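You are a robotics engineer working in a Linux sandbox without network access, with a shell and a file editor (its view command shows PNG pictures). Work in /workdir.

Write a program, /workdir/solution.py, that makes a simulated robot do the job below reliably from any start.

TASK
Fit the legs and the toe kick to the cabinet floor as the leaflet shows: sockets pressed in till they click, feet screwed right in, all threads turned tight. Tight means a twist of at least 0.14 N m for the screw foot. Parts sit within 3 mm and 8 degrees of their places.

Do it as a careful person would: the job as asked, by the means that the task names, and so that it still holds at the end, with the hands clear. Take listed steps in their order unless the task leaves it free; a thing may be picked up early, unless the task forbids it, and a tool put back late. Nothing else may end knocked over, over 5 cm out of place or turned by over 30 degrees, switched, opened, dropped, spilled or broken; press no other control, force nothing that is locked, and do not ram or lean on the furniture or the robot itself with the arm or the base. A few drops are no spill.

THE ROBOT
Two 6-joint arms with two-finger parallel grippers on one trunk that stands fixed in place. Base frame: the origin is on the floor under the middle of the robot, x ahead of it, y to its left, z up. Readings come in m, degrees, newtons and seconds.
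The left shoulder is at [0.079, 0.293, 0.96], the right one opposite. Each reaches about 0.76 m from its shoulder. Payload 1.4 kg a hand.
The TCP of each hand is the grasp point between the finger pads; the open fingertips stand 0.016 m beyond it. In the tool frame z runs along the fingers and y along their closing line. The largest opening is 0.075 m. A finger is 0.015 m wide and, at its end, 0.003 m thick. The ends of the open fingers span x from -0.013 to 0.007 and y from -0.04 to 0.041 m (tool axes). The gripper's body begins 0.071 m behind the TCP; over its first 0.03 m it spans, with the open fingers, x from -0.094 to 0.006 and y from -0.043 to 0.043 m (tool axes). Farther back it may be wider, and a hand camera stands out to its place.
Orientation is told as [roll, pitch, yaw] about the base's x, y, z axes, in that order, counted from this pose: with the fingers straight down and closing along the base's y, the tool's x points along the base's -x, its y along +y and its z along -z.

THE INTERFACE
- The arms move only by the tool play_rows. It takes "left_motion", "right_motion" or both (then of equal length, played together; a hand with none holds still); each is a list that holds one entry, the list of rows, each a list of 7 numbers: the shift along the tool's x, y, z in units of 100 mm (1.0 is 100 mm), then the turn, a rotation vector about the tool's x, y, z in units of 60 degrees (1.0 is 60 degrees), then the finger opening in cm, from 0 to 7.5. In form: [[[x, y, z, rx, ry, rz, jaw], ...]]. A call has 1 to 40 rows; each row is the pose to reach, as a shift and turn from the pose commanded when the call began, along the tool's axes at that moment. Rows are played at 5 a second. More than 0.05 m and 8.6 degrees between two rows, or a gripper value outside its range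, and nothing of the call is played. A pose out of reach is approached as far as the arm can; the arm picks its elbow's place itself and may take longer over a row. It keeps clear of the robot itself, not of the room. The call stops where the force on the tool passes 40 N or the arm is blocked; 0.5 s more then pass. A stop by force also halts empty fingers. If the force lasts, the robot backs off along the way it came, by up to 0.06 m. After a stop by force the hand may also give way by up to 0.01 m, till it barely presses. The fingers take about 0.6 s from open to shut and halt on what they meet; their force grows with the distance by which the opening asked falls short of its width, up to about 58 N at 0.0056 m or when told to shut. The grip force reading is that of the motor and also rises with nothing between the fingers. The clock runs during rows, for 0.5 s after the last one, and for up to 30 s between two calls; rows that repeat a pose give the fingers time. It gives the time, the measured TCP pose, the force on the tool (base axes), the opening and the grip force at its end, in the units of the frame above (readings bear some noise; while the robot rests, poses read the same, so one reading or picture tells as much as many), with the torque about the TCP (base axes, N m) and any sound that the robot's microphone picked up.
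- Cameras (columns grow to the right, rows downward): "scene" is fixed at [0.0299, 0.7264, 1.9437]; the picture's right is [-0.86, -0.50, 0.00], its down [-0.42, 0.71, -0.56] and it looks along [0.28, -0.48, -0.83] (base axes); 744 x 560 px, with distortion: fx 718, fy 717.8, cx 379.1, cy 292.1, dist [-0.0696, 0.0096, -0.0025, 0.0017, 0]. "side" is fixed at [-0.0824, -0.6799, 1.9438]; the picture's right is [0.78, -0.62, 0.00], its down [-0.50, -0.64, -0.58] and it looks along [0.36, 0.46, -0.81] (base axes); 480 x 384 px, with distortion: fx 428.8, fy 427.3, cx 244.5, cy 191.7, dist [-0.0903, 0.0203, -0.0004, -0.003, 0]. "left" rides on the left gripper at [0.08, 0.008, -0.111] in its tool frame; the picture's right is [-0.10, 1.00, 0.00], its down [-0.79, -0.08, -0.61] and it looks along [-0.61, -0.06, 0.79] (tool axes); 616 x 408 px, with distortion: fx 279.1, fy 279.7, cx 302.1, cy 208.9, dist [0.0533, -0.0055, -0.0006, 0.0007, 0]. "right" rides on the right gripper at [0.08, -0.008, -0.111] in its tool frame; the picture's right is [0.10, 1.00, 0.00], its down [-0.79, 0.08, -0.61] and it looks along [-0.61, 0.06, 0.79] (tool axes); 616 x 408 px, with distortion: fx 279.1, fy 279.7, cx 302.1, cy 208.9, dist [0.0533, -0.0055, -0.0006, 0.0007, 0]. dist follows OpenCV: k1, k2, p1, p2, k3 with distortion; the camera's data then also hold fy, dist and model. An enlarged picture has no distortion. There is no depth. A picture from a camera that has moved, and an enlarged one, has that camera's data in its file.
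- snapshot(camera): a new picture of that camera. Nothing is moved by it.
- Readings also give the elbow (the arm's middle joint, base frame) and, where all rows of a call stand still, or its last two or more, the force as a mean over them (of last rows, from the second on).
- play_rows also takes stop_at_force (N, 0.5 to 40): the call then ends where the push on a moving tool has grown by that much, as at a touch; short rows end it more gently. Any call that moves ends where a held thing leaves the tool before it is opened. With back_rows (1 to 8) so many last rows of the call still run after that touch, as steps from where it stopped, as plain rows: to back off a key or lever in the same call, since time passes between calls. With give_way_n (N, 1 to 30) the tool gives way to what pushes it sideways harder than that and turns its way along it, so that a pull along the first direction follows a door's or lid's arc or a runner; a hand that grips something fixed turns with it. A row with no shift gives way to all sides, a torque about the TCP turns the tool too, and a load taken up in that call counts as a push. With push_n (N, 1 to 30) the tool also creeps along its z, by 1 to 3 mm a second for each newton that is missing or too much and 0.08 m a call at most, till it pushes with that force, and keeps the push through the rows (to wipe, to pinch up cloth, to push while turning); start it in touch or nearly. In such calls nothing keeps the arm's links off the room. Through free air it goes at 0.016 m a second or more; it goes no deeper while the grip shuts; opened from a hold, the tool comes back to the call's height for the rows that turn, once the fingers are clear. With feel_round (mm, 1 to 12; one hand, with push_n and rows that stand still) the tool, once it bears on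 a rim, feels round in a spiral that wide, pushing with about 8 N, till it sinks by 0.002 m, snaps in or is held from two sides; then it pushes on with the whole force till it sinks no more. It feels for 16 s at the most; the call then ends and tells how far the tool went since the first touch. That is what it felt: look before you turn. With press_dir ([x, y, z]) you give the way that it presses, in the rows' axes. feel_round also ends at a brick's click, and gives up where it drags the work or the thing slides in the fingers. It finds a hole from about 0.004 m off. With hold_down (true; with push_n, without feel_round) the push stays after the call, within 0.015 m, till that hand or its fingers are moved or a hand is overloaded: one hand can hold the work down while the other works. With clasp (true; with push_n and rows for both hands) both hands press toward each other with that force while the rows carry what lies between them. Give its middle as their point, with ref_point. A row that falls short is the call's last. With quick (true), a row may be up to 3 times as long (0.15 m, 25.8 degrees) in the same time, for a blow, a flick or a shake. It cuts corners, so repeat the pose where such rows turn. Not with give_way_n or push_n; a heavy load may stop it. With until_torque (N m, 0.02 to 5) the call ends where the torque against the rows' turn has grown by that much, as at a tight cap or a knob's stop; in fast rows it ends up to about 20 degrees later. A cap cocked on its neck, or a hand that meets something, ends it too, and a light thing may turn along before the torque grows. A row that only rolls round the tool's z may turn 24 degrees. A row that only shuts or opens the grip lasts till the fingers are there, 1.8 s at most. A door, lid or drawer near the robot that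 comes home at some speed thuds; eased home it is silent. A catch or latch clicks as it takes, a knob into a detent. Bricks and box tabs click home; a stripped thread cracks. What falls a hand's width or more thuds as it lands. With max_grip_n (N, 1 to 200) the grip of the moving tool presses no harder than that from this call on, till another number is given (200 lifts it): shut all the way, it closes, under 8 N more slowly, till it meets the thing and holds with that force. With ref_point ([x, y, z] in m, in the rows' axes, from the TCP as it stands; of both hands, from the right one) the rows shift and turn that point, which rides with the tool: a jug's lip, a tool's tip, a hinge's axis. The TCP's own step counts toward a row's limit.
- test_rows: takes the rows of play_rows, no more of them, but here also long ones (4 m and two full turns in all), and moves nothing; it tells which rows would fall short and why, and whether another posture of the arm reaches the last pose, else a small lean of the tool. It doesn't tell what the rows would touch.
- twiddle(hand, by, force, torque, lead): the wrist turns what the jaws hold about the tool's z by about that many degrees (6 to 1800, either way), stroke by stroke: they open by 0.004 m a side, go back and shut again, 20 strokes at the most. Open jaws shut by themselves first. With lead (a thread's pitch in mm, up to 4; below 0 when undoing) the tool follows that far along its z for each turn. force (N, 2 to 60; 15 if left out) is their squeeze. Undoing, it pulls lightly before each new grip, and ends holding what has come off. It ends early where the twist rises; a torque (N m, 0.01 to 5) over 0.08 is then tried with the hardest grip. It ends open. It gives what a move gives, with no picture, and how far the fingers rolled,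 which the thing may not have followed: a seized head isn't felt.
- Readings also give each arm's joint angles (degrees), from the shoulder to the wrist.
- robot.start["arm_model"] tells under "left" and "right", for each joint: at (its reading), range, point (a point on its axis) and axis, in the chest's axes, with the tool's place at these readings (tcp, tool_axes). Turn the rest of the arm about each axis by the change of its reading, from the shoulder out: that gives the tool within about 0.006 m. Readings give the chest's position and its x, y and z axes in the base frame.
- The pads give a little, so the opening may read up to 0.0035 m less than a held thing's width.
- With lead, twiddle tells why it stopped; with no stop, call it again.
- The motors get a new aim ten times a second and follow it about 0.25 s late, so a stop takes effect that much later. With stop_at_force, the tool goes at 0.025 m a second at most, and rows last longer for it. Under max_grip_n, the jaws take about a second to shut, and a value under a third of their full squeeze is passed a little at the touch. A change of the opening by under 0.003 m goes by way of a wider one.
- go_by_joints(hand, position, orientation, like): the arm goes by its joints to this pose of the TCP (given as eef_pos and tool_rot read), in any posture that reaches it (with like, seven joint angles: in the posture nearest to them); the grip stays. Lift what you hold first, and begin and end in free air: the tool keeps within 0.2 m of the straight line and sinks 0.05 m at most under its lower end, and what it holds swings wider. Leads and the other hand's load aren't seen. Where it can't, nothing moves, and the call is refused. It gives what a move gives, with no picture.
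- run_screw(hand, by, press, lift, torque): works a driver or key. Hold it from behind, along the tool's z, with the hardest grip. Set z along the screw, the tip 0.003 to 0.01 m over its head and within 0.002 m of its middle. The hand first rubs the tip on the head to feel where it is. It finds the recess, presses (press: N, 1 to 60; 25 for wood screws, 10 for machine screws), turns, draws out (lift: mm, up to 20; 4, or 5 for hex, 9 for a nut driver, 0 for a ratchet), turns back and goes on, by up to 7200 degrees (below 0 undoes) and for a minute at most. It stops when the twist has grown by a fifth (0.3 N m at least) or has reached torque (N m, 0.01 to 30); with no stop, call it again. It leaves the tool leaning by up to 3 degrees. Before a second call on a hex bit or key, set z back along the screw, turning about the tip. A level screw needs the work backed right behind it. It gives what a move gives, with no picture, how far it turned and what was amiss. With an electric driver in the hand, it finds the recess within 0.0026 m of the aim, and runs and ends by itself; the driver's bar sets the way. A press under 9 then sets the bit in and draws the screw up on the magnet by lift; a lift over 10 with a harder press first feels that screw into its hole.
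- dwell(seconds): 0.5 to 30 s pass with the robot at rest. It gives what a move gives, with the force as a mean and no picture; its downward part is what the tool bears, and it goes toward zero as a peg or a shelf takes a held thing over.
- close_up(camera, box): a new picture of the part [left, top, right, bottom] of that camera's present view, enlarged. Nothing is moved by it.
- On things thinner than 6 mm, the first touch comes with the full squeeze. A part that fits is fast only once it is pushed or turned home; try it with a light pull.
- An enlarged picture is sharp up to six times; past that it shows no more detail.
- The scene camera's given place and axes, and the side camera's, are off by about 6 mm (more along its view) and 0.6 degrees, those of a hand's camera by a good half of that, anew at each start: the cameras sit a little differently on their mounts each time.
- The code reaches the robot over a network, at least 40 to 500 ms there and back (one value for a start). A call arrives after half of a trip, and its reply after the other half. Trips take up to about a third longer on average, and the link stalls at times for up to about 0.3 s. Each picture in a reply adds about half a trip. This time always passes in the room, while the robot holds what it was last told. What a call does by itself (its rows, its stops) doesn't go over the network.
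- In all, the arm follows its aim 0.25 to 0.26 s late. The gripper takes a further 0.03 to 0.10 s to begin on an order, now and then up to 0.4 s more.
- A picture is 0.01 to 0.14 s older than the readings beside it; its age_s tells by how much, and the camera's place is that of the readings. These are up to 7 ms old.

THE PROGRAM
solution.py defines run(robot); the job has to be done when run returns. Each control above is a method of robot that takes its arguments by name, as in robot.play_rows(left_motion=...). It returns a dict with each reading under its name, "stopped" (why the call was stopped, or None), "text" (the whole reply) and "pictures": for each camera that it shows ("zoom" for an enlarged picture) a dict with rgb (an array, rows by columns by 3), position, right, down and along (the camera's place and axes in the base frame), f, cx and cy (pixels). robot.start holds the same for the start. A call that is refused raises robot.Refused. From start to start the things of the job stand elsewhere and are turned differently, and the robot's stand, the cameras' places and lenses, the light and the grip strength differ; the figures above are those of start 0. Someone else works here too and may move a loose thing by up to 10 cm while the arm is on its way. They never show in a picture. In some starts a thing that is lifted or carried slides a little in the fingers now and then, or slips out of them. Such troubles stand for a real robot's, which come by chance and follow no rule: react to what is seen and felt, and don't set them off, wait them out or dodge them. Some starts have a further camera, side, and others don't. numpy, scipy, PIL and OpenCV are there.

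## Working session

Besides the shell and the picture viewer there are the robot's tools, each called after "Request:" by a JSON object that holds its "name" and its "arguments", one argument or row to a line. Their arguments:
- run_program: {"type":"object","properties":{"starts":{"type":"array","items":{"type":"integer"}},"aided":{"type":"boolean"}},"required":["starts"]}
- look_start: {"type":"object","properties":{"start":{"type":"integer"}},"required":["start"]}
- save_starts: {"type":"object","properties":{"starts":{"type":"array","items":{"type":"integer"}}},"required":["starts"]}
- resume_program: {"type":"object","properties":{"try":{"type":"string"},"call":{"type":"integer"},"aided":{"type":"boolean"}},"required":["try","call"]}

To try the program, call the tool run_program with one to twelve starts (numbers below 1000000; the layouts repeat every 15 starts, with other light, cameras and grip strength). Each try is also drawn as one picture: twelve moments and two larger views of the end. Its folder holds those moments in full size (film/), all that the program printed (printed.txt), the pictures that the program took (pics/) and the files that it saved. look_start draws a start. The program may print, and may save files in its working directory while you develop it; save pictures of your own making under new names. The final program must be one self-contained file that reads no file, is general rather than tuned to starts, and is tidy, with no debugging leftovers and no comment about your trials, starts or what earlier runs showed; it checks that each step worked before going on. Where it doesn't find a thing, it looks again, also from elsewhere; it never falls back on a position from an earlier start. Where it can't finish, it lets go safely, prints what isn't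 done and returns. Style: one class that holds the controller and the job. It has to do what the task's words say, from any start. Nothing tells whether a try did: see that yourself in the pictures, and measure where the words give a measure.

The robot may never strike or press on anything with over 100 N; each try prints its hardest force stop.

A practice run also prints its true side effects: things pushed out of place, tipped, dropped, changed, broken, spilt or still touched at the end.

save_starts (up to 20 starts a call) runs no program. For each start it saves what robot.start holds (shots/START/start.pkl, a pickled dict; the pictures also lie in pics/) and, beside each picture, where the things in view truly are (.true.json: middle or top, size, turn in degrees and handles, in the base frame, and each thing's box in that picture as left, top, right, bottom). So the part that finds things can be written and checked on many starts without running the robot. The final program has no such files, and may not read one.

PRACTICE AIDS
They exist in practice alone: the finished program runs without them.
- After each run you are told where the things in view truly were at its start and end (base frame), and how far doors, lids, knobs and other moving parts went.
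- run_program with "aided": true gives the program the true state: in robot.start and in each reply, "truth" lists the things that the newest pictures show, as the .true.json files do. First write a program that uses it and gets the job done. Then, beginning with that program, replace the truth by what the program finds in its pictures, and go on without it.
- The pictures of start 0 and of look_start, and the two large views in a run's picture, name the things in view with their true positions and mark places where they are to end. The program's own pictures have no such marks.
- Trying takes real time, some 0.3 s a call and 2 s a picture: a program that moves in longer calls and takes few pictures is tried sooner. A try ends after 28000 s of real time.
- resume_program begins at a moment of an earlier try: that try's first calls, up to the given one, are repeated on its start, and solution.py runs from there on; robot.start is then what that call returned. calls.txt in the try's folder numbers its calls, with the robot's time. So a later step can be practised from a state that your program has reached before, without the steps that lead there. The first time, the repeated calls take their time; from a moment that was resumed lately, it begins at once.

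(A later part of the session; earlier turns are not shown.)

```bash
cd /workdir; cat src/a_geometry.py src/b_camera.py src/c_shapes.py src/d_parts.py
```

```text
"""Fits the legs and the toe kick to the cabinet floor.

Everything is worked out in the floor's frame: the origin lies on the bench under the middle of the hole
pattern, x points to the floor's back, y to its left and z up. Lengths are in metres, angles in radians.
"""
import itertools
from functools import lru_cache
from types import SimpleNamespace

import cv2
import numpy as np
from scipy import ndimage
from scipy.optimize import least_squares
from scipy.spatial import ConvexHull
from scipy.spatial.distance import cdist
from scipy.spatial.transform import Rotation

MM = 0.001
DEG = np.pi / 180
HANDS = ("left", "right")
BENCH_HEIGHT = 0.74
FLOOR_TOP = 18 * MM
FLOOR_X = (-0.1552, 0.1248)
FLOOR_Y = (-0.18, 0.18)
LEGS = np.array([(0.075, 0.12), (0.075, -0.12), (-0.075, 0.12), (-0.075, -0.12)])
FRONT_LEGS = (2, 3)
PEGS = np.array([(x, y) for x in (-19 * MM, 19 * MM) for y in (-19 * MM, 19 * MM)])
HOLES = np.array([(*(leg + peg), FLOOR_TOP) for leg in LEGS for peg in PEGS])
UP = np.array([0.0, 0.0, 1.0])
FINGERS_DOWN = np.diag([-1.0, 1.0, -1.0])
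OPEN = 75 * MM
STIFFNESS = np.array([80.0, 80.0, 80.0, 10.0, 10.0, 10.0])  # N m per radian that a joint trails its aim


# ---------------------------------------------------------------------------------------------- rigid poses

def rigid(axes=np.eye(3), place=(0.0, 0.0, 0.0)):
    """4 x 4 poses from axes and places; both may be stacks."""
    axes, place = np.asarray(axes, float), np.asarray(place, float)
    pose = np.zeros(np.broadcast_shapes(axes.shape[:-2], place.shape[:-1]) + (4, 4))
    pose[..., :3, :3], pose[..., :3, 3], pose[..., 3, 3] = axes, place, 1.0
    return pose


def shift(x=0.0, y=0.0, z=0.0):
    return rigid(place=(x, y, z))


def about(axis, angle):
    """Turns about the x (0), y (1) or z (2) axis."""
    angle = np.asarray(angle, float)
    axes = np.zeros(angle.shape + (3, 3))
    i, j = (axis + 1) % 3, (axis + 2) % 3
    axes[..., axis, axis] = 1.0
    axes[..., i, i] = axes[..., j, j] = np.cos(angle)
    axes[..., j, i] = np.sin(angle)
    axes[..., i, j] = -np.sin(angle)
    return axes


def spin(axis, angle):
    return rigid(about(axis, angle))


def level(x, y, z, yaw=0.0):
    return rigid(about(2, yaw), (x, y, z))


def inverse(pose):
    axes = np.swapaxes(pose[..., :3, :3], -1, -2)
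    return rigid(axes, -(axes @ pose[..., :3, 3:])[..., 0])


def carry(pose, points):
    return np.asarray(points) @ np.swapaxes(pose[..., :3, :3], -1, -2) + pose[..., None, :3, 3]


def from_twist(twist):
    """The pose with this shift and rotation vector."""
    twist = np.asarray(twist, float)
    return rigid(Rotation.from_rotvec(twist[..., 3:]).as_matrix(), twist[..., :3])


def to_twist(pose):
    return np.concatenate([pose[..., :3, 3], Rotation.from_matrix(pose[..., :3, :3]).as_rotvec()], -1)


def blend(start, end, share):
    """Poses at these shares of the straight way between two poses."""
    return start @ from_twist(np.multiply.outer(share, to_twist(inverse(start) @ end)))


def heading(pose):
    return np.arctan2(pose[..., 1, 0], pose[..., 0, 0])


def lean(pose):
    return np.arccos(np.clip(pose[..., 2, 2], -1, 1))


def wrap(angle, period=2 * np.pi):
    return (angle + period / 2) % period - period / 2


def unit(vector):
    return vector / np.maximum(np.linalg.norm(vector, axis=-1, keepdims=True), 1e-12)


def apart(a, b):
    """Distance between the origins of two poses."""
    return np.linalg.norm(a[..., :3, 3] - b[..., :3, 3], axis=-1)


def tool_pose(place, yaw=0.0, pitch=0.0):
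    """A hand whose fingers close level and lean by pitch towards yaw, with the camera below them."""
    return rigid(about(2, yaw) @ about(1, -np.asarray(pitch)) @ FINGERS_DOWN, place)


# ----------------------------------------------------------------------------------------------- kinematics
# Joints: swivel, shoulder, elbow, wrist pitch, wrist bend, roll.

def arm_links(model, chest):
    """Link lengths and joint limits out of the robot's own description of an arm."""
    point, axis = np.array(model["point"]) + chest, np.array(model["axis"])
    at, limits = np.radians(model["at"]), np.radians(model["range"])
    outward = np.cross(axis[1], UP)
    upper, fore = point[3] - point[1], point[4] - point[3]
    wrist = point[5] - axis[5] * (axis[5] @ (point[5] - point[4]))
    swivel = np.abs(limits[0]).min()
    return SimpleNamespace(
        base=np.array([*point[0, :2], point[1, 2]]), shoulder=outward @ (point[1] - point[0]),
        upper=np.linalg.norm(upper), fore=np.linalg.norm(fore), wrist=np.linalg.norm(wrist - point[4]),
        crank=np.arctan2(outward @ fore, fore[2]) - at[1] - at[3],
        tcp=np.array(model["tool_axes"]) @ (np.array(model["tcp"]) + chest - wrist),
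        limits=np.array([(-swivel, swivel), limits[1], limits[3], limits[4], limits[5] - np.pi / 2, limits[6]]))


def arm_points(links, joints):
    """Places of the elbow, the wrist's pitch axis and the wrist's centre."""
    swivel, shoulder, elbow, pitch = np.moveaxis(joints, -1, 0)[:4]
    out, up, points = links.shoulder, 0.0, []
    for length, angle in ((links.upper, shoulder), (links.fore, shoulder + elbow + links.crank),
                          (links.wrist, shoulder + elbow + pitch)):
        out, up = out + length * np.sin(angle), up + length * np.cos(angle)
        points.append(links.base + np.stack([out * np.cos(swivel), out * np.sin(swivel), up], -1))
    return points


def forward(links, joints):
    axes = (about(2, joints[..., 0]) @ about(1, joints[..., 1:4].sum(-1))
            @ about(0, joints[..., 4]) @ about(2, joints[..., 5]))
    return rigid(axes, arm_points(links, joints)[2] + axes @ links.tcp)


def backward(links, pose):
    """Joints for a pose, elbow up, and the length by which the arm could still stretch."""
    wrist = pose[..., :3, 3] - pose[..., :3, :3] @ links.tcp - links.base
    swivel = np.arctan2(wrist[..., 1], wrist[..., 0])
    axes = about(2, -swivel) @ pose[..., :3, :3]
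    slope = np.arctan2(axes[..., 0, 2], axes[..., 2, 2]) % (2 * np.pi)
    out = np.hypot(wrist[..., 0], wrist[..., 1]) - links.shoulder - links.wrist * np.sin(slope)
    up = wrist[..., 2] - links.wrist * np.cos(slope)
    span = np.hypot(out, up)
    fold = np.arccos(np.clip((span ** 2 - links.upper ** 2 - links.fore ** 2) / (2 * links.upper * links.fore), -1, 1))
    shoulder = np.arctan2(out, up) - np.arctan2(links.fore * np.sin(fold), links.upper + links.fore * np.cos(fold))
    elbow = fold - links.crank
    joints = np.stack([swivel, shoulder, elbow, slope - shoulder - elbow, -np.arcsin(np.clip(axes[..., 1, 2], -1, 1)),
                       np.arctan2(axes[..., 1, 0], axes[..., 1, 1])], -1)
    return joints, links.upper + links.fore - span


def jacobian(links, joints):
    """Shift and turn of the TCP, in the base's axes, per radian of each joint."""
    step = 1e-5
    here, moved = forward(links, joints), forward(links, joints + step * np.eye(6))
    turn = Rotation.from_matrix(moved[:, :3, :3] @ here[:3, :3].T).as_rotvec()
    return np.hstack([moved[:, :3, 3] - here[:3, 3], turn]).T / step


# What the readings don't tell is held in one vector of errors per arm.
ZEROS, SAG, PLAY, OFFSET, STAND, MOUNT = (slice(*ends) for ends in ((0, 6), (6, 12), (12, 18), (18, 21), (21, 27), (27, 33)))
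ERROR_SPREAD = np.r_[np.array([0.5, 0.7, 0.7, 3, 3, 3]) * DEG, np.array([0.01, 0.4, 0.4, 0.5, 0.4, 0.01]) * DEG, [0.1 * DEG] * 6,
                     [2.5 * MM] * 3, np.array([15, 15, 6]) * MM, [1 * DEG] * 3, [2.5 * MM] * 3, [0.3 * DEG] * 3]
WRIST_LEVERS = np.array([(0.23, 0, -0.015), (0, 0.08, -0.05), (-0.054, 0, -0.015)])  # the offset per radian of the wrist's zeros
OVERTRAVEL = 5 * DEG  # how far beyond the motors' range the links have their stops


def joint_errors(errors, joints, play=0.0):
    """How far the links stand from what the motors read."""
    shoulder, fore, slope = (joints[..., 1:n].sum(-1) for n in (2, 3, 4))
    none, hand = np.zeros_like(slope), np.sin(slope) * np.cos(joints[..., 4])
    load = np.stack([none, np.sin(shoulder) + 0.7 * np.sin(fore) + 0.2 * hand - 1, np.sin(fore) + 0.3 * hand - 1,
                     hand, np.sin(joints[..., 4]) * np.cos(slope), none], -1)
    return errors[ZEROS] + errors[SAG] * load + errors[PLAY] * play


def hand_offset(errors):
    """A shift of the hand that is the same in all postures, except that it costs reach near full stretch."""
    return WRIST_LEVERS @ errors[ZEROS][3:] + errors[OFFSET]


def outreach(links, joints):
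    """The direction from the shoulder to the wrist's pitch axis, and how much farther the arm could stretch."""
    way = arm_points(links, joints)[1] - links.base - links.shoulder * about(2, joints[..., 0])[..., 0]
    return unit(way), links.upper + links.fore - np.linalg.norm(way, axis=-1)


def true_stand(arm, errors):
    """From the robot's base frame to the floor's frame, as this arm sees it."""
    return arm.stand @ rigid(place=arm.links.base) @ from_twist(errors[STAND]) @ rigid(place=hand_offset(errors) - arm.links.base)


def true_pose(arm, joints, play=0.0, errors=None):
    errors = arm.errors if errors is None else errors
    angles = joints + joint_errors(errors, joints, play)
    way, stretch = outreach(arm.links, angles)
    along = np.abs(way @ hand_offset(errors))
    lost = along ** 2 / np.maximum(4 * stretch, along + 1e-9)
    return true_stand(arm, errors) @ rigid(place=-lost[..., None] * way) @ forward(arm.links, angles)


def joints_for(arm, pose):
    """Motor angles that truly put the TCP at a pose, and how much room (radians) the tightest joint has left."""
    links, offset, pose = arm.links, hand_offset(arm.errors), inverse(true_stand(arm, arm.errors)) @ pose
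    angles, stretch = backward(links, pose)
    way = outreach(links, angles)[0]
    along = np.abs(way @ offset)
    lost = stretch - np.maximum(stretch + np.sqrt(np.maximum(stretch ** 2 - along ** 2, 0)), along) / 2
    angles = backward(links, rigid(place=lost[..., None] * way) @ pose)[0]
    joints, bodily = angles - joint_errors(arm.errors, angles), backward(links, rigid(place=offset) @ pose)[0]
    room, more = (np.minimum(one - links.limits[:, 0], links.limits[:, 1] - one).min(-1) for one in (joints, bodily))
    spare = 2 * (stretch - along) / (links.upper + links.fore)
    return joints, np.min([room, more + OVERTRAVEL, np.sign(spare) * np.sqrt(np.abs(spare)) - 4 * DEG], 0)


# -------------------------------------------------------------------------------------------------- pictures

def make_view(picture):
    """A picture with its lens; pose is the camera's as the robot gives it, until it is corrected."""
    axes = np.array([picture[name] for name in ("right", "down", "along")], float).T
    left, _, right = np.linalg.svd(axes)
    return SimpleNamespace(
        rgb=np.asarray(picture["rgb"]), pose=rigid(left @ right, picture["position"]),
        focal=np.array([picture["f"], picture.get("fy", picture["f"])], float),
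        centre=np.array([picture["cx"], picture["cy"]], float),
        dist=np.array(picture["dist"] if picture.get("dist") is not None else np.zeros(5), float),
        size=np.array(picture["rgb"].shape[1::-1]), hand=None, screens=[], blurs={})


def project(view, points, pose=None):
    """Pixels of points; those behind the camera or beyond the lens's reach land far outside the picture."""
    pose = view.pose if pose is None else pose
    local = (points - pose[:3, 3]) @ pose[:3, :3]
    depth = np.maximum(local[..., 2], 1e-4)
    x, y = local[..., 0] / depth, local[..., 1] / depth
    if view.dist.any():
        k1, k2, p1, p2, k3 = view.dist
        r2 = np.minimum(x * x + y * y, 2.5)
        gain = 1 + r2 * (k1 + r2 * (k2 + r2 * k3))
        x, y = x * gain + 2 * p1 * x * y + p2 * (r2 + 2 * x * x), y * gain + p1 * (r2 + 2 * y * y) + 2 * p2 * x * y
    return np.clip(np.stack([x, y], -1) * view.focal + view.centre, -1e4, 1e4)


def in_picture(view, pixels, border=2):
    return ((pixels >= border) & (pixels < view.size - 1 - border)).all(-1)


def rays(view, pixels):
    """Directions of pixels in the camera's own axes."""
    lens = np.array([[view.focal[0], 0, view.centre[0]], [0, view.focal[1], view.centre[1]], [0, 0, 1]])
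    flat = cv2.undistortPoints(np.asarray(pixels, float).reshape(-1, 1, 2), lens, view.dist)[:, 0]
    return np.c_[flat, np.ones(len(flat))]


def on_plane(pose, directions, height):
    directions = directions @ pose[:3, :3].T
    return pose[:3, 3] + directions * ((height - pose[2, 3]) / np.minimum(directions[:, 2], -1e-6))[:, None]


def sample(image, pixels):
    pixels = np.asarray(pixels, np.float32)
    return cv2.remap(image, pixels[..., 0], pixels[..., 1], cv2.INTER_LINEAR, borderMode=cv2.BORDER_REPLICATE)


def dark_spots(view, width):
    """Centres of small dark ovals on a light ground, up to about width pixels across."""
    grey = view.rgb.astype(np.float32).mean(2)
    size = 2 * int(0.7 * width) + 3
    ground = cv2.morphologyEx(cv2.GaussianBlur(grey, (0, 0), 0.7), cv2.MORPH_CLOSE, np.ones((size, size), np.uint8))
    dark = (ground - grey) / (ground + 1)
    labels, _ = ndimage.label((dark > 0.27) & (ground > 0.3 * np.percentile(grey, 98)))
    spots = []
    for number, box in enumerate(ndimage.find_objects(labels), 1):
        spot = labels[box] == number
        if max(spot.shape) > 1.3 * width + 2 or spot.sum() < max(3, 0.5 * spot.size, 0.015 * width ** 2):
            continue
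        box = tuple(slice(max(side.start - 2, 0), side.stop + 2) for side in box)
        weight = np.clip(dark[box] - 0.1, 0, 0.35)
        rim = np.r_[weight[0], weight[-1], weight[:, 0], weight[:, -1]]
        if rim.max() < 0.12:
            row, column = ndimage.center_of_mass(weight)
            spots.append((box[1].start + column, box[0].start + row))
    return np.array(spots).reshape(-1, 2)


def match_pattern(points):
    """The level pose of the hole pattern among points, with its back facing away from the robot, or None."""
    best, best_score = None, 5.5
    gaps = points[None, :, :2] - points[:, None, :2]
    for first, second in zip(*np.nonzero(np.abs(np.linalg.norm(gaps, axis=2) - 38 * MM) < 3 * MM)):
        for turn, hole in itertools.product((0, np.pi / 2), HOLES):
            pose = level(*points[first, :2], 0, np.arctan2(*gaps[first, second, ::-1]) + turn) @ shift(*-hole[:2])
            for reach in (15 * MM, 7 * MM):
                distance = np.linalg.norm(carry(pose, HOLES)[:, None, :2] - points[None, :, :2], axis=2)
                near = distance.min(1) < reach
                if near.sum() < 6:
                    break
                model, seen = HOLES[near, :2] @ [1, 1j], points[distance.argmin(1)[near], :2] @ [1, 1j]
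                yaw = np.angle(np.vdot(model - model.mean(), seen - seen.mean()))
                middle = seen.mean() - np.exp(1j * yaw) * model.mean()
                pose = level(middle.real, middle.imag, 0, yaw)
            else:
                score = np.clip(1.2 - distance.min(1) / (10 * MM), 0, 1).sum()
< truncated lines 324-397 >
...or n in (3, 6, 9)), edges[:, 12:]]),
        solids=[convex(corners)] if solid else [], corners=corners)


def convex(corners):
    """A convex body: its planes, and a ball round it."""
    middle = corners.mean(0)
    return SimpleNamespace(planes=np.unique(ConvexHull(corners).equations.round(7), axis=0), corners=corners,
                           middle=middle, radius=np.linalg.norm(corners - middle, axis=1).max())


def joined(*prisms):
    return SimpleNamespace(edges=np.vstack([one.edges for one in prisms]),
                           solids=[solid for one in prisms for solid in one.solids],
                           corners=np.vstack([one.corners for one in prisms]))


def hidden(points, eye, solids, pose=np.eye(4), margin=0.0):
    """Which points these solids, grown by a margin, hide from the eye."""
    points, eye = carry(inverse(pose), points), carry(inverse(pose), [eye])[0]
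    ways = unit(points - eye)
    covered = np.zeros(len(points), bool)
    for solid in solids:
        near = np.linalg.norm(np.cross(ways, solid.middle - eye), axis=1) < solid.radius + 2 * margin
        near = np.nonzero(near & ~covered)[0]
        outside = solid.planes[:, :3] @ eye + solid.planes[:, 3] - margin
        slope = (points[near] - eye) @ solid.planes[:, :3].T
        share = -outside / np.where(np.abs(slope) < 1e-9, 1e-9, slope)
        enter = np.where(slope <= -1e-9, share, 0).max(1, initial=0)
        covered[near] = enter < np.where(slope > -1e-9, share, 1).min(1, initial=1)
    return covered


def visible_edges(view, shape, pose, screens=()):
    """The rows of a shape's edges that a view shows, past the screens: pairs of a shape and its pose."""
    points, eye = shape.edges[:, :3], carry(inverse(pose), [view.pose[:3, 3]])[0]
    towards = unit(eye - points)
    first, second = (np.sum(towards * shape.edges[:, n:n + 3], 1) > 0 for n in (6, 9))
    rows = np.nonzero(np.where(shape.edges[:, 12] > 0, first | second, first != second))[0]
    rows = rows[in_picture(view, project(view, carry(pose, points[rows])), 4)]
    rows = rows[~hidden(points[rows] + towards[rows] * 0.4 * MM, eye, shape.solids)]
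    for screen, screen_pose in (*view.screens, *screens):
        lifted = carry(pose, points[rows] + towards[rows] * 1.5 * MM)
        rows = rows[~hidden(lifted, view.pose[:3, 3], screen.solids, screen_pose, 0.7 * MM)]
    return rows


def smoothed(view, level_number):
    """The picture at a contrast that shows dark things too, blurred by 2 ** level_number * 0.7 pixels."""
    if level_number not in view.blurs:
        toned = (view.rgb / np.float32(np.percentile(view.rgb[::4, ::4], 80) + 10) + np.float32(0.04)) ** np.float32(0.6)
        view.blurs[level_number] = cv2.GaussianBlur(toned.astype(np.float32), (0, 0), 0.7 * 2 ** level_number)
    return view.blurs[level_number]


def edge_profiles(view, shape, pose, reach, screens=(), steps=12):
    """How much of an edge the picture shows across each visible edge point, within reach (metres) either way.

    Gives the profiles, the shift across each edge per twist of the shape, the profiles' step in metres, and each
    point's share: points that fall together in the picture count as one.
    """
    rows = visible_edges(view, shape, pose, screens)
    points, tangents = shape.edges[rows, :3], shape.edges[rows, 3:6]
    pixels = project(view, carry(pose, points))
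    slopes = np.stack([project(view, carry(pose, points + 1e-5 * axis)) - pixels for axis in np.eye(3)], -1) / 1e-5
    along = (slopes @ tangents[..., None])[..., 0]
    scale = view.focal[0] / np.linalg.norm(carry(pose, [shape.corners.mean(0)])[0] - view.pose[:3, 3])
    keep = np.linalg.norm(along, axis=1) > 0.25 * scale
    if not keep.any():
        return None
    points, pixels, slopes, along = points[keep], pixels[keep], slopes[keep], unit(along[keep])
    across = along[:, ::-1] * [1, -1]
    step = max(reach * scale / steps, 0.5)
    image = smoothed(view, int(np.clip(np.log2(step * 1.3), 0, 4)))
    line = pixels[:, None] + np.arange(-steps - 1, steps + 2)[:, None] * step * across[:, None]
    wide = np.clip(scale * 0.7 * MM, 1, 5) * along[:, None]
    colours = [sample(image, line + n * wide) for n in (-1, 0, 1)]
    change = sum(colours) / 3
    change = np.linalg.norm(change[:, 2:] - change[:, :-2], axis=2) / min(step, 1.0)
    crossing = np.linalg.norm(colours[2] - colours[0], axis=2)[:, 1:-1] / max(1.0, np.linalg.norm(wide[0]) / step / 2)
    moves = (across[:, None] @ slopes)[:, 0] / scale
    shares = 1 / np.maximum(1 - cdist(pixels, pixels, "sqeuclidean") / (2.5 * MM * scale) ** 2, 0).sum(1)
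    return SimpleNamespace(shares=shares, change=change, clean=change / (change + 0.7 * crossing + 0.05),
                           moves=np.c_[moves, np.cross(points, moves)], step=step / scale, pixel=1 / scale)


def edge_peaks(profile, count=3):
    """Offsets (metres) and weights of the clearest edges in each profile."""
    change = profile.change
    left, middle, right = change[:, :-2], change[:, 1:-1], change[:, 2:]
    weights = np.where((middle > left) & (middle >= right), profile.clean[:, 1:-1] ** 2, 0)
    weights *= (middle / ndimage.maximum_filter1d(change + 1e-6, 7, axis=1)[:, 1:-1]) ** 2
    offsets = np.arange(middle.shape[1]) - middle.shape[1] // 2 + (left - right) / np.minimum(2 * (left - 2 * middle + right), -1e-9)
    best = np.argsort(-weights, axis=1)[:, :count]
    weights = np.take_along_axis(weights, best, 1)
    return np.where(weights > 0, np.take_along_axis(offsets, best, 1), 0) * profile.step, weights


def edge_evidence(views, shape, pose, reach, screens):
    """The edge profiles of several views as one, with their peaks; None where too little of the shape shows."""
    profiles = [profile for profile in (edge_profiles(view, shape, pose, reach, screens) for view in views) if profile]
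    if sum(len(profile.shares) for profile in profiles) < 8:
        return None
    offsets, weights = (np.vstack(column) for column in zip(*map(edge_peaks, profiles)))
    steps, pixels, shares = (np.concatenate([getattr(profile, name) * np.ones(len(profile.shares)) for profile in profiles])
                             for name in ("step", "pixel", "shares"))
    return SimpleNamespace(moves=np.vstack([profile.moves for profile in profiles]), offsets=offsets, weights=weights,
                           steps=steps, pixels=pixels, shares=shares, clean=np.vstack([profile.clean for profile in profiles]))


def likely_states(evidence, root, count):
    """The best few of many random states (twists in units of their spread), by the edges that they would lie on."""
    tries = np.vstack([np.zeros(6), np.random.default_rng(0).uniform(-2.3, 2.3, (1500, 6))])
    tries *= np.where(np.linalg.norm(evidence.moves @ root, axis=0) > 0.3 * np.linalg.norm(evidence.steps), 1, 0)
    tries[::2] *= 0.5
    marks = np.pad(ndimage.gaussian_filter1d(evidence.clean ** 2, 0.8, axis=1), ((0, 0), (1, 1)))
    shifts = tries @ (evidence.moves @ root).T / evidence.steps
    places = np.clip(np.rint(shifts).astype(int) + marks.shape[1] // 2, 0, marks.shape[1] - 1)
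    merit, best = np.average(marks[np.arange(len(marks)), places], 1, evidence.shares) - 0.002 * (tries ** 2).sum(1), []
    for _ in range(count):
        best.append(merit.argmax())
        merit[((shifts - shifts[best[-1]]) ** 2).mean(1) < 4] = -np.inf
    return tries[list(dict.fromkeys(best))]


def refine_shape(views, shape, guess, root, state, reach, screens):
    """Draws a shape's edges onto the nearest ones in the views, with a shrinking reach."""
    for last in (False, False, True):
        evidence = edge_evidence(views, shape, guess @ from_twist(root @ state), 1.5 * MM if last else reach, screens)
        if evidence is None:
            return None
        moves, change = evidence.moves @ root, np.zeros(6)
        for width in (2.5, 2.0, 1.5, 1.2, 1.0):
            sigma = width * np.hypot(evidence.steps, 0.15 * MM)
            misses = evidence.offsets - (moves @ change)[:, None]
            belief = evidence.weights * np.exp(-0.5 * (misses / sigma[:, None]) ** 2)
            belief *= 1.4 * evidence.shares[:, None] / (belief.sum(1, keepdims=True) + 0.08)
            doubt = np.linalg.inv(moves.T @ (moves * (belief.sum(1) / (3 * sigma) ** 2)[:, None]) + np.eye(6))
            change = change + doubt @ (moves.T @ ((belief * misses).sum(1) / (3 * sigma) ** 2) - state - change)
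        state, reach = state + change, max(reach / 2, 2 * MM)
    misses = (evidence.offsets - (moves @ change)[:, None]) / np.hypot(0.7 * evidence.pixels, 0.35 * MM)[:, None]
    score = np.average((np.clip(evidence.weights / 0.3, 0, 1) * np.exp(-0.5 * misses ** 2)).max(1), weights=evidence.shares)
    return SimpleNamespace(pose=guess @ from_twist(root @ state), covariance=root @ doubt @ root.T, score=score,
                           count=evidence.shares.sum(), merit=score - 0.002 * state @ state)


def best_of(fits):
    return max(filter(None, fits), key=lambda fit: fit.merit, default=None)


def fit_shape(views, shape, guess, spread, screens=(), starts=4):
    """The pose of a shape whose edges lie best on those in the views, or None where too little of it shows.

    spread tells how far the guess may be off: six deviations in its own axes, or the root of a covariance.
    The result's score is the share of the visible edge points that were found.
    """
    root = np.diag(spread) if np.ndim(spread) == 1 else spread
    swings = root[:3] + np.cross(root[3:].T, shape.corners[:, None]).swapaxes(1, 2)
    reach = max(2.4 * np.linalg.norm(swings, axis=2).max(), 2 * MM)
    evidence = edge_evidence(views, shape, guess, reach, screens)
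    if evidence is None:
        return None
    return best_of(refine_shape(views, shape, guess, root, state, max(reach / 3, 2 * MM), screens)
                   for state in likely_states(evidence, root, starts))


def finger_shape():
    """One finger in the tool's axes, with its pad in the plane y = 0."""
    rings = [(16, -10, 4, 3), (-5, -16, 6, 8), (-35, -35, 7, 20), (-55, -50, 8, 29), (-71, -100, 8, 29)]
    corners = [np.array([(x, y, z) for x in (near, far) for y in (0, thick)]) * MM for z, near, far, thick in rings]
    return SimpleNamespace(solids=[convex(np.vstack(pair)) for pair in zip(corners, corners[1:])])


FINGER = finger_shape()
PALM = prism(box((-94, 7), (-45, 45)), -101, -62, spacing=200)


def gripper_screens(tcp, gap):
    return [(PALM, tcp), (FINGER, tcp @ shift(y=gap / 2)), (FINGER, tcp @ shift(y=-gap / 2) @ np.diag([1.0, -1.0, 1.0, 1.0]))]


# Each part's origin is the middle of its lowest face as it is fitted; the clip's tab points along -x.
SOCKET = joined(prism(square(53.2), 10, 13.5), prism(square(39.5), 13.5, 37), prism(square(19.8), 14, 37, solid=False),
                *(prism(disc(7, 12) + peg / MM, 0, 10) for peg in PEGS))
TUBE = joined(prism(disc(34), 20, 91), prism(disc(26.8), 20, 91, solid=False), prism(square(17.6), 0, 20, spacing=1.5))
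FOOT = joined(prism(disc(54.2), 26.5, 41.3), prism(disc(23.8, 24), 0, 26.5),
              prism(disc(45.3), 41, 42, solid=False), prism(disc(40.8), 41, 42, solid=False))
CLIP = joined(prism(disc(42.5), 0, 18), prism(disc(35.4), 0, 18, solid=False), prism(box((-34.3, -20.5), (-4, 4)), 0, 18),
              prism(np.array([(-10.7, 0), (10.7, 0), (10.7, 12), (6, 18), (-6, 18), (-10.7, 12)]), -37.1, -34.3,
                    spin(2, np.pi / 2) @ spin(0, np.pi / 2)))
# The toe kick's origin is the middle of its back's lower edge; its channels face +x.
KICK = joined(prism(box((-16, 0), (-180, 180)), 0, 100, spacing=6),
              *(prism(box((0, depth), sorted((y + side * inner, y + side * outer))), low, high, spacing=5)
                for y in (-120, 120) for side in (-1, 1)
                for depth, inner, outer, low, high in ((7, 5.8, 15.2, 11.5, 58), (0.6, 15.2, 25.6, 15, 54.5))))
STAND_TOP = 6 * MM
STAND_SHAPE = joined(prism(box((-38, 22), (-92, 92)), -6, 0, spacing=20),
                     *(prism(box((-28, 12), (y - 14, y + 14)), 0, 20, spacing=20) for y in (-70, 70)))
POCKETS = np.array([(x, y, 6 * MM) for x in (-45 * MM, 45 * MM) for y in (-45 * MM, 45 * MM)])
HOLDER = joined(prism(square(160), 0, 24, spacing=6), *(prism(disc(27, 16) + pocket[:2] / MM, 6, 24, solid=False) for pocket in POCKETS))
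LEG_HOLES = joined(*(prism(disc(8, 12) + peg / MM, 17, 18, solid=False) for peg in PEGS))
FLOOR = joined(prism(box(np.divide(FLOOR_X, MM), np.divide(FLOOR_Y, MM)), 0, FLOOR_TOP / MM, spacing=8))
LEAFLET = joined(prism(box((0, 0.5), (-210, 210)), 4, 301, spin(1, 30 * DEG), spacing=12),
                 prism(box((2, 200), (-210, 210)), 0, 1, spacing=12))
LEAFLET_ROOM = joined(prism(np.array([(0, 0), (200, 0), (152, 263)]), -213, 213, spin(0, np.pi / 2), spacing=600))
# The bench, with the room that is left to the equipment beside the job.
BENCH = joined(prism(square(3000), -50, 0, spacing=3000), prism(box((80, 600), (500, 1000)), 0, 55, spacing=3000))


def make_kind(name, shape, count, colour, turns, tilts, middle, **lengths):
    """A kind of thing: how many there are, under how many turns it looks alike (0 if round), the tilts (degrees) at
    which it can rest and the height of its middle. The fingers take it at the height grip, where it has its width.
    It first meets its leg at the height entry, sinks by dip at least where it finds the opening, and goes down to seat."""
    return SimpleNamespace(name=name, shape=shape, count=count, colour=colour, turns=turns, tilts=tilts, middle=middle * MM,
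                           large=np.ptp(shape.corners[:, 1]) > 0.1, **{key: value * MM for key, value in lengths.items()})


KINDS = {kind.name: kind for kind in (
    make_kind("floor", FLOOR, 1, None, 1, (0,), 9),
    make_kind("leaflet", LEAFLET, 1, None, 1, (0,), 0),
    make_kind("holder", HOLDER, 2, None, 4, (0,), 12),
    make_kind("toe kick", KICK, 1, "grey", 1, (0,), 50, width=16, grip=83),
    make_kind("socket", SOCKET, 4, "grey", 4, (0, 106, 180), 22, width=39.5, grip=29, entry=18, seat=9, dip=1.3),
    make_kind("tube", TUBE, 4, "grey", 4, (0, 90, 180), 55, width=34, grip=67, entry=46, seat=24.5, dip=2),
    make_kind("clip", CLIP, 2, "orange", 1, (0,), 9, width=42.5, grip=14, entry=115.5, seat=46, dip=2),
    make_kind("foot", FOOT, 4, "grey", 0, (0, 60, 90, 180), 32, width=54.2, grip=35, entry=115.5, seat=111, dip=3))}
LEG_PARTS = ("socket", "tube", "clip", "foot")
LARGE_THINGS = ("holder", "toe kick")
THREAD_PITCH = 5 * MM
FOOT_HOME = 96 * MM
OVER_FOOT = 140 * MM  # a hand that would hold a foot this high is clear of one on its tube
CLIP_SLACK = 3 * DEG  # how far a clip's tab may point aside
TIGHT = 0.42  # N m, well over the twist that counts as tight
KICK_WEIGHT = 4.0  # N
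KICK_GAP = 55 * MM
KICK_LIFT = 40 * MM  # this high, the channels are over the tabs and the lower edge still meets them
KICK_HOME = shift(-112.5 * MM, 0, FLOOR_TOP)
KICK_READY = shift(-134 * MM, 0, FLOOR_TOP)  # where the toe kick is stood before it is hung
```

```bash
cd /workdir; sed -n 88,128p src/b_camera.py; sed -n 1,36p src/c_shapes.py; cat src/e_search.py
```

```text
                pose = level(middle.real, middle.imag, 0, yaw)
            else:
                score = np.clip(1.2 - distance.min(1) / (10 * MM), 0, 1).sum()
                if score > best_score and len(set(np.nonzero(near)[0] // 4)) > 2:
                    best, best_score = pose, score
    if best is not None and best[:2, 0] @ best[:2, 3] < 0:
        best = best @ spin(2, np.pi)
    return best


def pose_from_holes(view, spots, guess, spread, reach):
    """The camera's pose from the holes that lie within reach (pixels) of where a guess puts them.

    Gives the pose, its covariance in the camera's axes and the number of holes, or None.
    """
    pose, fit = guess, None
    for reach in (reach, max(reach / 3, 1.5), 1.2):
        distance = np.linalg.norm(project(view, HOLES, pose)[:, None] - spots[None], axis=2)
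        near = distance.min(1, initial=np.inf) < reach
        if near.sum() < 4:
            return None
        holes, pixels = HOLES[near], spots[distance.argmin(1)[near]]
        fit = least_squares(lambda twist: np.r_[(project(view, holes, guess @ from_twist(twist)) - pixels).ravel() / 0.15,
                                                twist / spread], np.zeros(6), loss="soft_l1", x_scale=spread)
        pose = guess @ from_twist(fit.x)
    return SimpleNamespace(pose=pose, covariance=np.linalg.inv(fit.jac.T @ fit.jac), count=len(holes))


def search_holes(view, spots, tcp):
    """Like pose_from_holes for a hand's camera whose pose may still be off by several degrees about the TCP."""
    directions, guesses = rays(view, spots), []
    for turn in itertools.product(np.arange(-9, 10, 3) * DEG, repeat=3):
        guess = tcp @ from_twist(np.r_[0, 0, 0, turn]) @ inverse(tcp) @ view.pose
        offsets = (HOLES[None, :, :2] - on_plane(guess, directions, FLOOR_TOP)[:, None, :2]).reshape(-1, 2)
        offsets = offsets[np.linalg.norm(offsets, axis=1) < 45 * MM]
        if len(offsets):
            votes = np.clip(1 - np.linalg.norm(offsets[:, None] - offsets[None], axis=2) / (8 * MM), 0, 1).sum(1)
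            guesses.append((votes.max(), shift(*offsets[votes.argmax()]) @ guess))
    guesses.sort(key=lambda entry: -entry[0])
    fits = [pose_from_holes(view, spots, guess, np.r_[[0.03] * 3, [0.1] * 3], 8) for _, guess in guesses[:6]]
    return max((fit for fit in fits if fit and fit.count >= 8), key=lambda fit: fit.count, default=None)


# ----------------------------------------------------------------------------------------------------- shapes
# A shape is a set of convex prisms with points along their edges. Sizes here are in millimetres.

def box(x, y):
    return np.array([(x[0], y[0]), (x[1], y[0]), (x[1], y[1]), (x[0], y[1])], float)


def square(side):
    return box((-side / 2, side / 2), (-side / 2, side / 2))


def disc(diameter, sides=36):
    angles = np.arange(sides) * 2 * np.pi / sides
    return diameter / 2 * np.c_[np.cos(angles), np.sin(angles)]


def prism(outline, low, high, pose=np.eye(4), solid=True, spacing=2.5):
    """A prism over an anticlockwise outline; one that is not solid is a hole or a line, and shows its top alone."""
    sides = np.roll(outline, -1, 0) - outline
    tangents = np.c_[unit(sides), np.zeros(len(sides))]
    normals = np.cross(tangents, UP)
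    edges = []
    for corner, side, tangent, normal, before in zip(outline, sides, tangents, normals, np.roll(normals, 1, 0)):
        runs = [(np.r_[corner, high], np.r_[side, 0], UP, normal if solid else UP, True)]
        if solid:
            runs += [(np.r_[corner, low], np.r_[side, 0], -UP, normal, True),
                     (np.r_[corner, low], UP * (high - low), before, normal, before @ normal < 0.9)]
        for start, run, first, second, sharp in runs:
            count = max(1, int(np.linalg.norm(run) / spacing + 0.3))
            edges += [np.r_[(start + run * (n + 0.5) / count) * MM, unit(run), first, second, sharp] for n in range(count)]
    edges = np.array(edges)
    corners = carry(pose, np.array([(*corner, z) for corner in outline for z in (low, high)]) * MM)
    return SimpleNamespace(
        edges=np.hstack([carry(pose, edges[:, :3]), *(edges[:, n:n + 3] @ pose[:3, :3].T for n in (3, 6, 9)), edges[:, 12:]]),


# ---------------------------------------------------------------------------------------------------- search

BENCH_AREA = (-0.2, 0.39, -0.53, 0.58)
TILE = np.array(list(itertools.product((-0.23, 0.38), (-0.24, 0.24), (0.03,))))  # a third of the bench
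LOOKOUTS = ((0.25, 0.1), (0.2, 0.36), (-0.08, 0.35), (0.0, 0.0), (0.25, -0.1), (0.2, -0.36), (-0.08, -0.35))
FOUND, HINT, LIKELY, SURE, CERTAIN = 0.45, 0.55, 0.6, 0.7, 0.76  # scores of fits


def resting(kind, tilt):
    """The pose of a thing that rests at this tilt (degrees) on the plane z = 0, with its middle over the origin."""
    pose = spin(1, tilt * DEG) @ shift(z=-kind.middle)
    return shift(z=-carry(pose, kind.shape.corners)[:, 2].min()) @ pose


def middle_of(thing):
    return carry(thing.pose, [(0, 0, thing.kind.middle)])[0]


def ground_height(places, grounds):
    """Height of the bench, or of the floor or holder that lies at these places."""
    heights = np.zeros(len(places))
    for shape, pose in grounds:
        local, low, high = carry(inverse(pose), places)[:, :2], shape.corners.min(0), shape.corners.max(0)
        heights[((local > low[:2]) & (local < high[:2])).all(1)] = high[2]
    return heights


def resting_spread(pose, sideways, height, turn, roll, tilt=0.4 * DEG):
    """How far a resting thing may be from a guess, as the root of a covariance in its own axes."""
    root = np.zeros((6, 6))
    root[:3, :3] = pose[:3, :3].T * (sideways, sideways, height)
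    if abs(pose[2, 2]) > 0.95:
        root[3:, 3:] = np.diag([tilt, tilt, max(turn, roll)])
    else:
        root[3:, 3:] = np.c_[pose[2, :3] * turn, unit(np.cross(pose[2, :3], UP)) * 2 * DEG, UP * max(roll, DEG)]
    return root


def held_spread(load, scale):
    """How far a thing in the hand may be from a guess: it slides and pivots between the pads, and a tube may be turned."""
    hand = inverse(load.grip)
    axes = hand[:3, :3]
    root = np.block([[axes, np.cross(hand[:3, 3], axes.T).T], [0 * axes, axes]])
    across = 0.7 if load.kind.large else scale
    root = root * np.r_[np.array([2.2 * scale, across, 2.2 * scale]) * MM, np.array([across, 2.5 * scale, across]) * DEG]
    return np.linalg.cholesky(root @ root.T + np.diag([0, 0, 0, 0, 0, (8 * DEG * scale * (load.kind.name == "tube")) ** 2]))


def coarse_view(view, place, scale):
    """A view shrunk to about scale pixels a metre at a place, with its colours and edges of eight directions marked."""
    share = min(1.0, scale * np.linalg.norm(place - view.pose[:3, 3]) / view.focal[0])
    rgb = cv2.resize(view.rgb, None, fx=share, fy=share, interpolation=cv2.INTER_AREA)
    small = SimpleNamespace(**{**vars(view), "rgb": rgb, "focal": view.focal * share, "blurs": {},
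                               "centre": (view.centre + 0.5) * share - 0.5, "size": np.array(rgb.shape[1::-1])})
    slopes = [cv2.Sobel(smoothed(small, 0), cv2.CV_32F, *order, scale=0.25) for order in ((1, 0), (0, 1))]
    change = [np.linalg.norm(slopes[0] * float(np.cos(angle)) + slopes[1] * float(np.sin(angle)), axis=2)
              for angle in np.arange(8) * np.pi / 8]
    small.edges = np.stack([cv2.dilate((change[n] / (change[n] + 1.2 * change[n - 4] + 0.06)) ** 2, np.ones((3, 3), np.uint8))
                            for n in range(8)])
    red, green, blue = np.moveaxis(cv2.blur(rgb, (3, 3)) + np.float32(6), 2, 0)
    white = max(np.percentile(green, 97), 170)
    small.colours = {"grey": (red < 1.35 * blue) & (green < 0.8 * white), "orange": red > 1.5 * green, None: red > 0}
    return small


@lru_cache(4000)
def outline(name, direction):
    """Some edge points and tangents of a kind of thing as seen from a direction, and points on its face."""
    kind = KINDS[name]
    eye, points = np.array(direction, float), kind.shape.edges[:, :3]
    first, second = (kind.shape.edges[:, n:n + 3] @ eye > 0 for n in (6, 9))
    rows = np.nonzero(np.where(kind.shape.edges[:, 12] > 0, first | second, first != second))[0]
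    rows = rows[~hidden(points[rows] + unit(eye) * 0.5 * MM, eye, kind.shape.solids)]
    rows = rows[np.linspace(0, len(rows) - 1, min(len(rows), 80)).astype(int)]
    return points[rows], kind.shape.edges[rows, 3:6], 0.85 * points[rows[::6]] + (0, 0, 0.15 * kind.middle)


def rough_matches(small, kind, pose, places):
    """How well a thing, turned as in pose, would match the edges and colours of a coarse view at each place."""
    near = rigid(place=places.mean(0)) @ pose
    points, tangents, face = outline(kind.name, tuple(np.rint(4 * unit(carry(inverse(near), [small.pose[:3, 3]])[0]))))
    along = project(small, carry(near, points + MM * tangents)) - project(small, carry(near, points))
    bins = np.rint(np.arctan2(along[:, 0], -along[:, 1]) / (np.pi / 8)).astype(int) % 8
    pixels = project(small, carry(pose, np.vstack([points, face])) + places[:, None])
    columns, rows = np.moveaxis(np.clip(np.rint(pixels), 0, small.size - 1).astype(int), -1, 0)
    edges = small.edges[bins, rows[:, :len(points)], columns[:, :len(points)]]
    colour = small.colours[kind.colour][rows[:, len(points):], columns[:, len(points):]].mean(1)
    return np.where(in_picture(small, pixels[:, :len(points)]), edges, 0.2).mean(1) * np.minimum(0.5 + colour, 1)


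def search_places(small, kind, area, grounds, step):
    """Places in an area at which a coarse view shows the kind's colour, in groups of near ones."""
    places = np.mgrid[area[0]:area[1]:step, area[2]:area[3]:step, 0:1].reshape(3, -1).T
    places[:, 2] = ground_height(places, grounds)
    places = np.vstack([places, *(carry(pose, POCKETS) for shape, pose in grounds if shape is HOLDER)])
    pixels = project(small, places + UP * kind.middle)
    keep = in_picture(small, pixels) & (places[:, :2] > area[::2]).all(1) & (places[:, :2] < area[1::2]).all(1)
    colour = ndimage.uniform_filter(small.colours[kind.colour].astype(np.float32), 25)
    places = places[keep][colour[tuple(pixels[keep, ::-1].astype(int).T)] > (0.2 if kind.colour == "orange" else 0.55)]
    for screen, pose in small.screens:
        places = places[~hidden(places + UP * kind.middle, small.pose[:3, 3], screen.solids, pose)]
    cells = np.floor((places[:, :2] - area[::2]) / (18 * step)) @ (1, 100)
    return [places[cells == cell] for cell in np.unique(cells)]


def shows_enough(fit, kind, share=1.0):
    return fit.count > 0.11 * share * min(len(kind.shape.edges), 600)


def search_view(view, kind, tilts, area, grounds, known, count):
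    """The best fits of a kind of thing, resting at one of these tilts, in an area of a view; not on known things."""
    step = 7 * MM if kind.large else 3.5 * MM
    centre = on_plane(view.pose, np.array([UP]), 0.0)[0]
    small = coarse_view(view, np.r_[np.clip(centre[:2], area[::2], area[1::2]), 0], 2.2 / step)
    rough = []
    for places in search_places(small, kind, area, grounds, step):
        places = places[~overlaps(kind, places + UP * kind.middle, known)]
        for tilt in tilts if len(places) else ():
            span = 360 if tilt % 180 else 360 / kind.turns if kind.turns else 1
            yaws = np.arange(-30, 31, 3) if kind.large and kind.turns == 1 else np.arange(0, span, 6 if kind.large else 15)
            for yaw in yaws:
                pose = spin(2, yaw * DEG) @ resting(kind, tilt)
                marks = rough_matches(small, kind, pose, places)
                rough += [(marks[n], places[n], pose) for n in np.argsort(-marks)[:6] if marks[n] > 0.32]
    rough.sort(key=lambda entry: -entry[0])
    screens, tried, fits = [(thing.kind.shape, thing.pose) for thing in known], [], []
    for _, place, pose in rough[:1500]:
        rivals = [other for other_place, other in tried if np.linalg.norm((other_place - place) * (1, 1, 9)) < 7 * step]
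        if len(rivals) < 2 and all(np.abs(other[:3, 2] - pose[:3, 2]).max() > 0.5 for other in rivals):
            tried.append((place, pose))
            spread = resting_spread(pose, step * 0.7, 2 * MM, (2 if kind.large else 6) * DEG, 20 * DEG * (kind.name == "tube"))
            fit = fit_shape([view], kind.shape, rigid(place=place) @ pose, spread, screens, 2)
            if fit and shows_enough(fit, kind):
                fit.kind, corners = kind, carry(fit.pose, kind.shape.corners)
                fits += [fit] * int(pose[2, 2] > 0.9 or (corners[:, 2] - ground_height(corners, grounds)).min() > -8 * MM)
        if len(tried) >= count:
            break
    return sorted(fits, key=lambda fit: -fit.merit)


def search_views(views, kind, area, screens=()):
    """The best fit of a large, level thing in an area of the bench, by all views together; or None."""
    spread = resting_spread(np.eye(4), 3 * MM, 0.3 * MM, 0.7 * DEG, 0, 0.1 * DEG)
    fits = [fit_shape(views, kind.shape, level(*fit.pose[:2, 3], 0, heading(fit.pose)), spread, screens)
            for view in views for fit in search_view(view, kind, (0,), area, [], [], 4)]
    return best_of(fits)


def overlaps(kind, middles, things):
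    """Which middles of a kind of thing lie too near one of these things for both to be there."""
    if kind.name == "holder":
        return np.array([any(thing.kind is kind and np.linalg.norm(middle_of(thing) - middle) < 0.15 for thing in things)
                         for middle in middles], bool)
    return distances(middles, [(thing.kind.shape, thing.pose) for thing in things if thing.kind.name != "holder"]) < 12 * MM


def distances(points, bodies, reach=30 * MM):
    """How far each point is from the nearest of some bodies (pairs of a shape and its pose), up to reach."""
    flat = points.reshape(-1, 3)
    nearest = np.full(len(flat), reach)
    if len(flat):
        low, high = flat.min(0), flat.max(0)
        for shape, pose in bodies:
            corners = carry(pose, shape.corners)
            start, end = corners.min(0) - reach, corners.max(0) + reach
            if (start > high).any() or (end < low).any():
                continue
            near = np.nonzero(flat[:, 2] < end[2])[0]
            near = near[((flat[near] > start) & (flat[near] < end)).all(1)]
            local = carry(inverse(pose), flat[near])
            for solid in shape.solids:
                nearest[near] = np.minimum(nearest[near], (local @ solid.planes[:, :3].T + solid.planes[:, 3]).max(1, initial=-1))
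    return nearest.reshape(points.shape[:-1])
```

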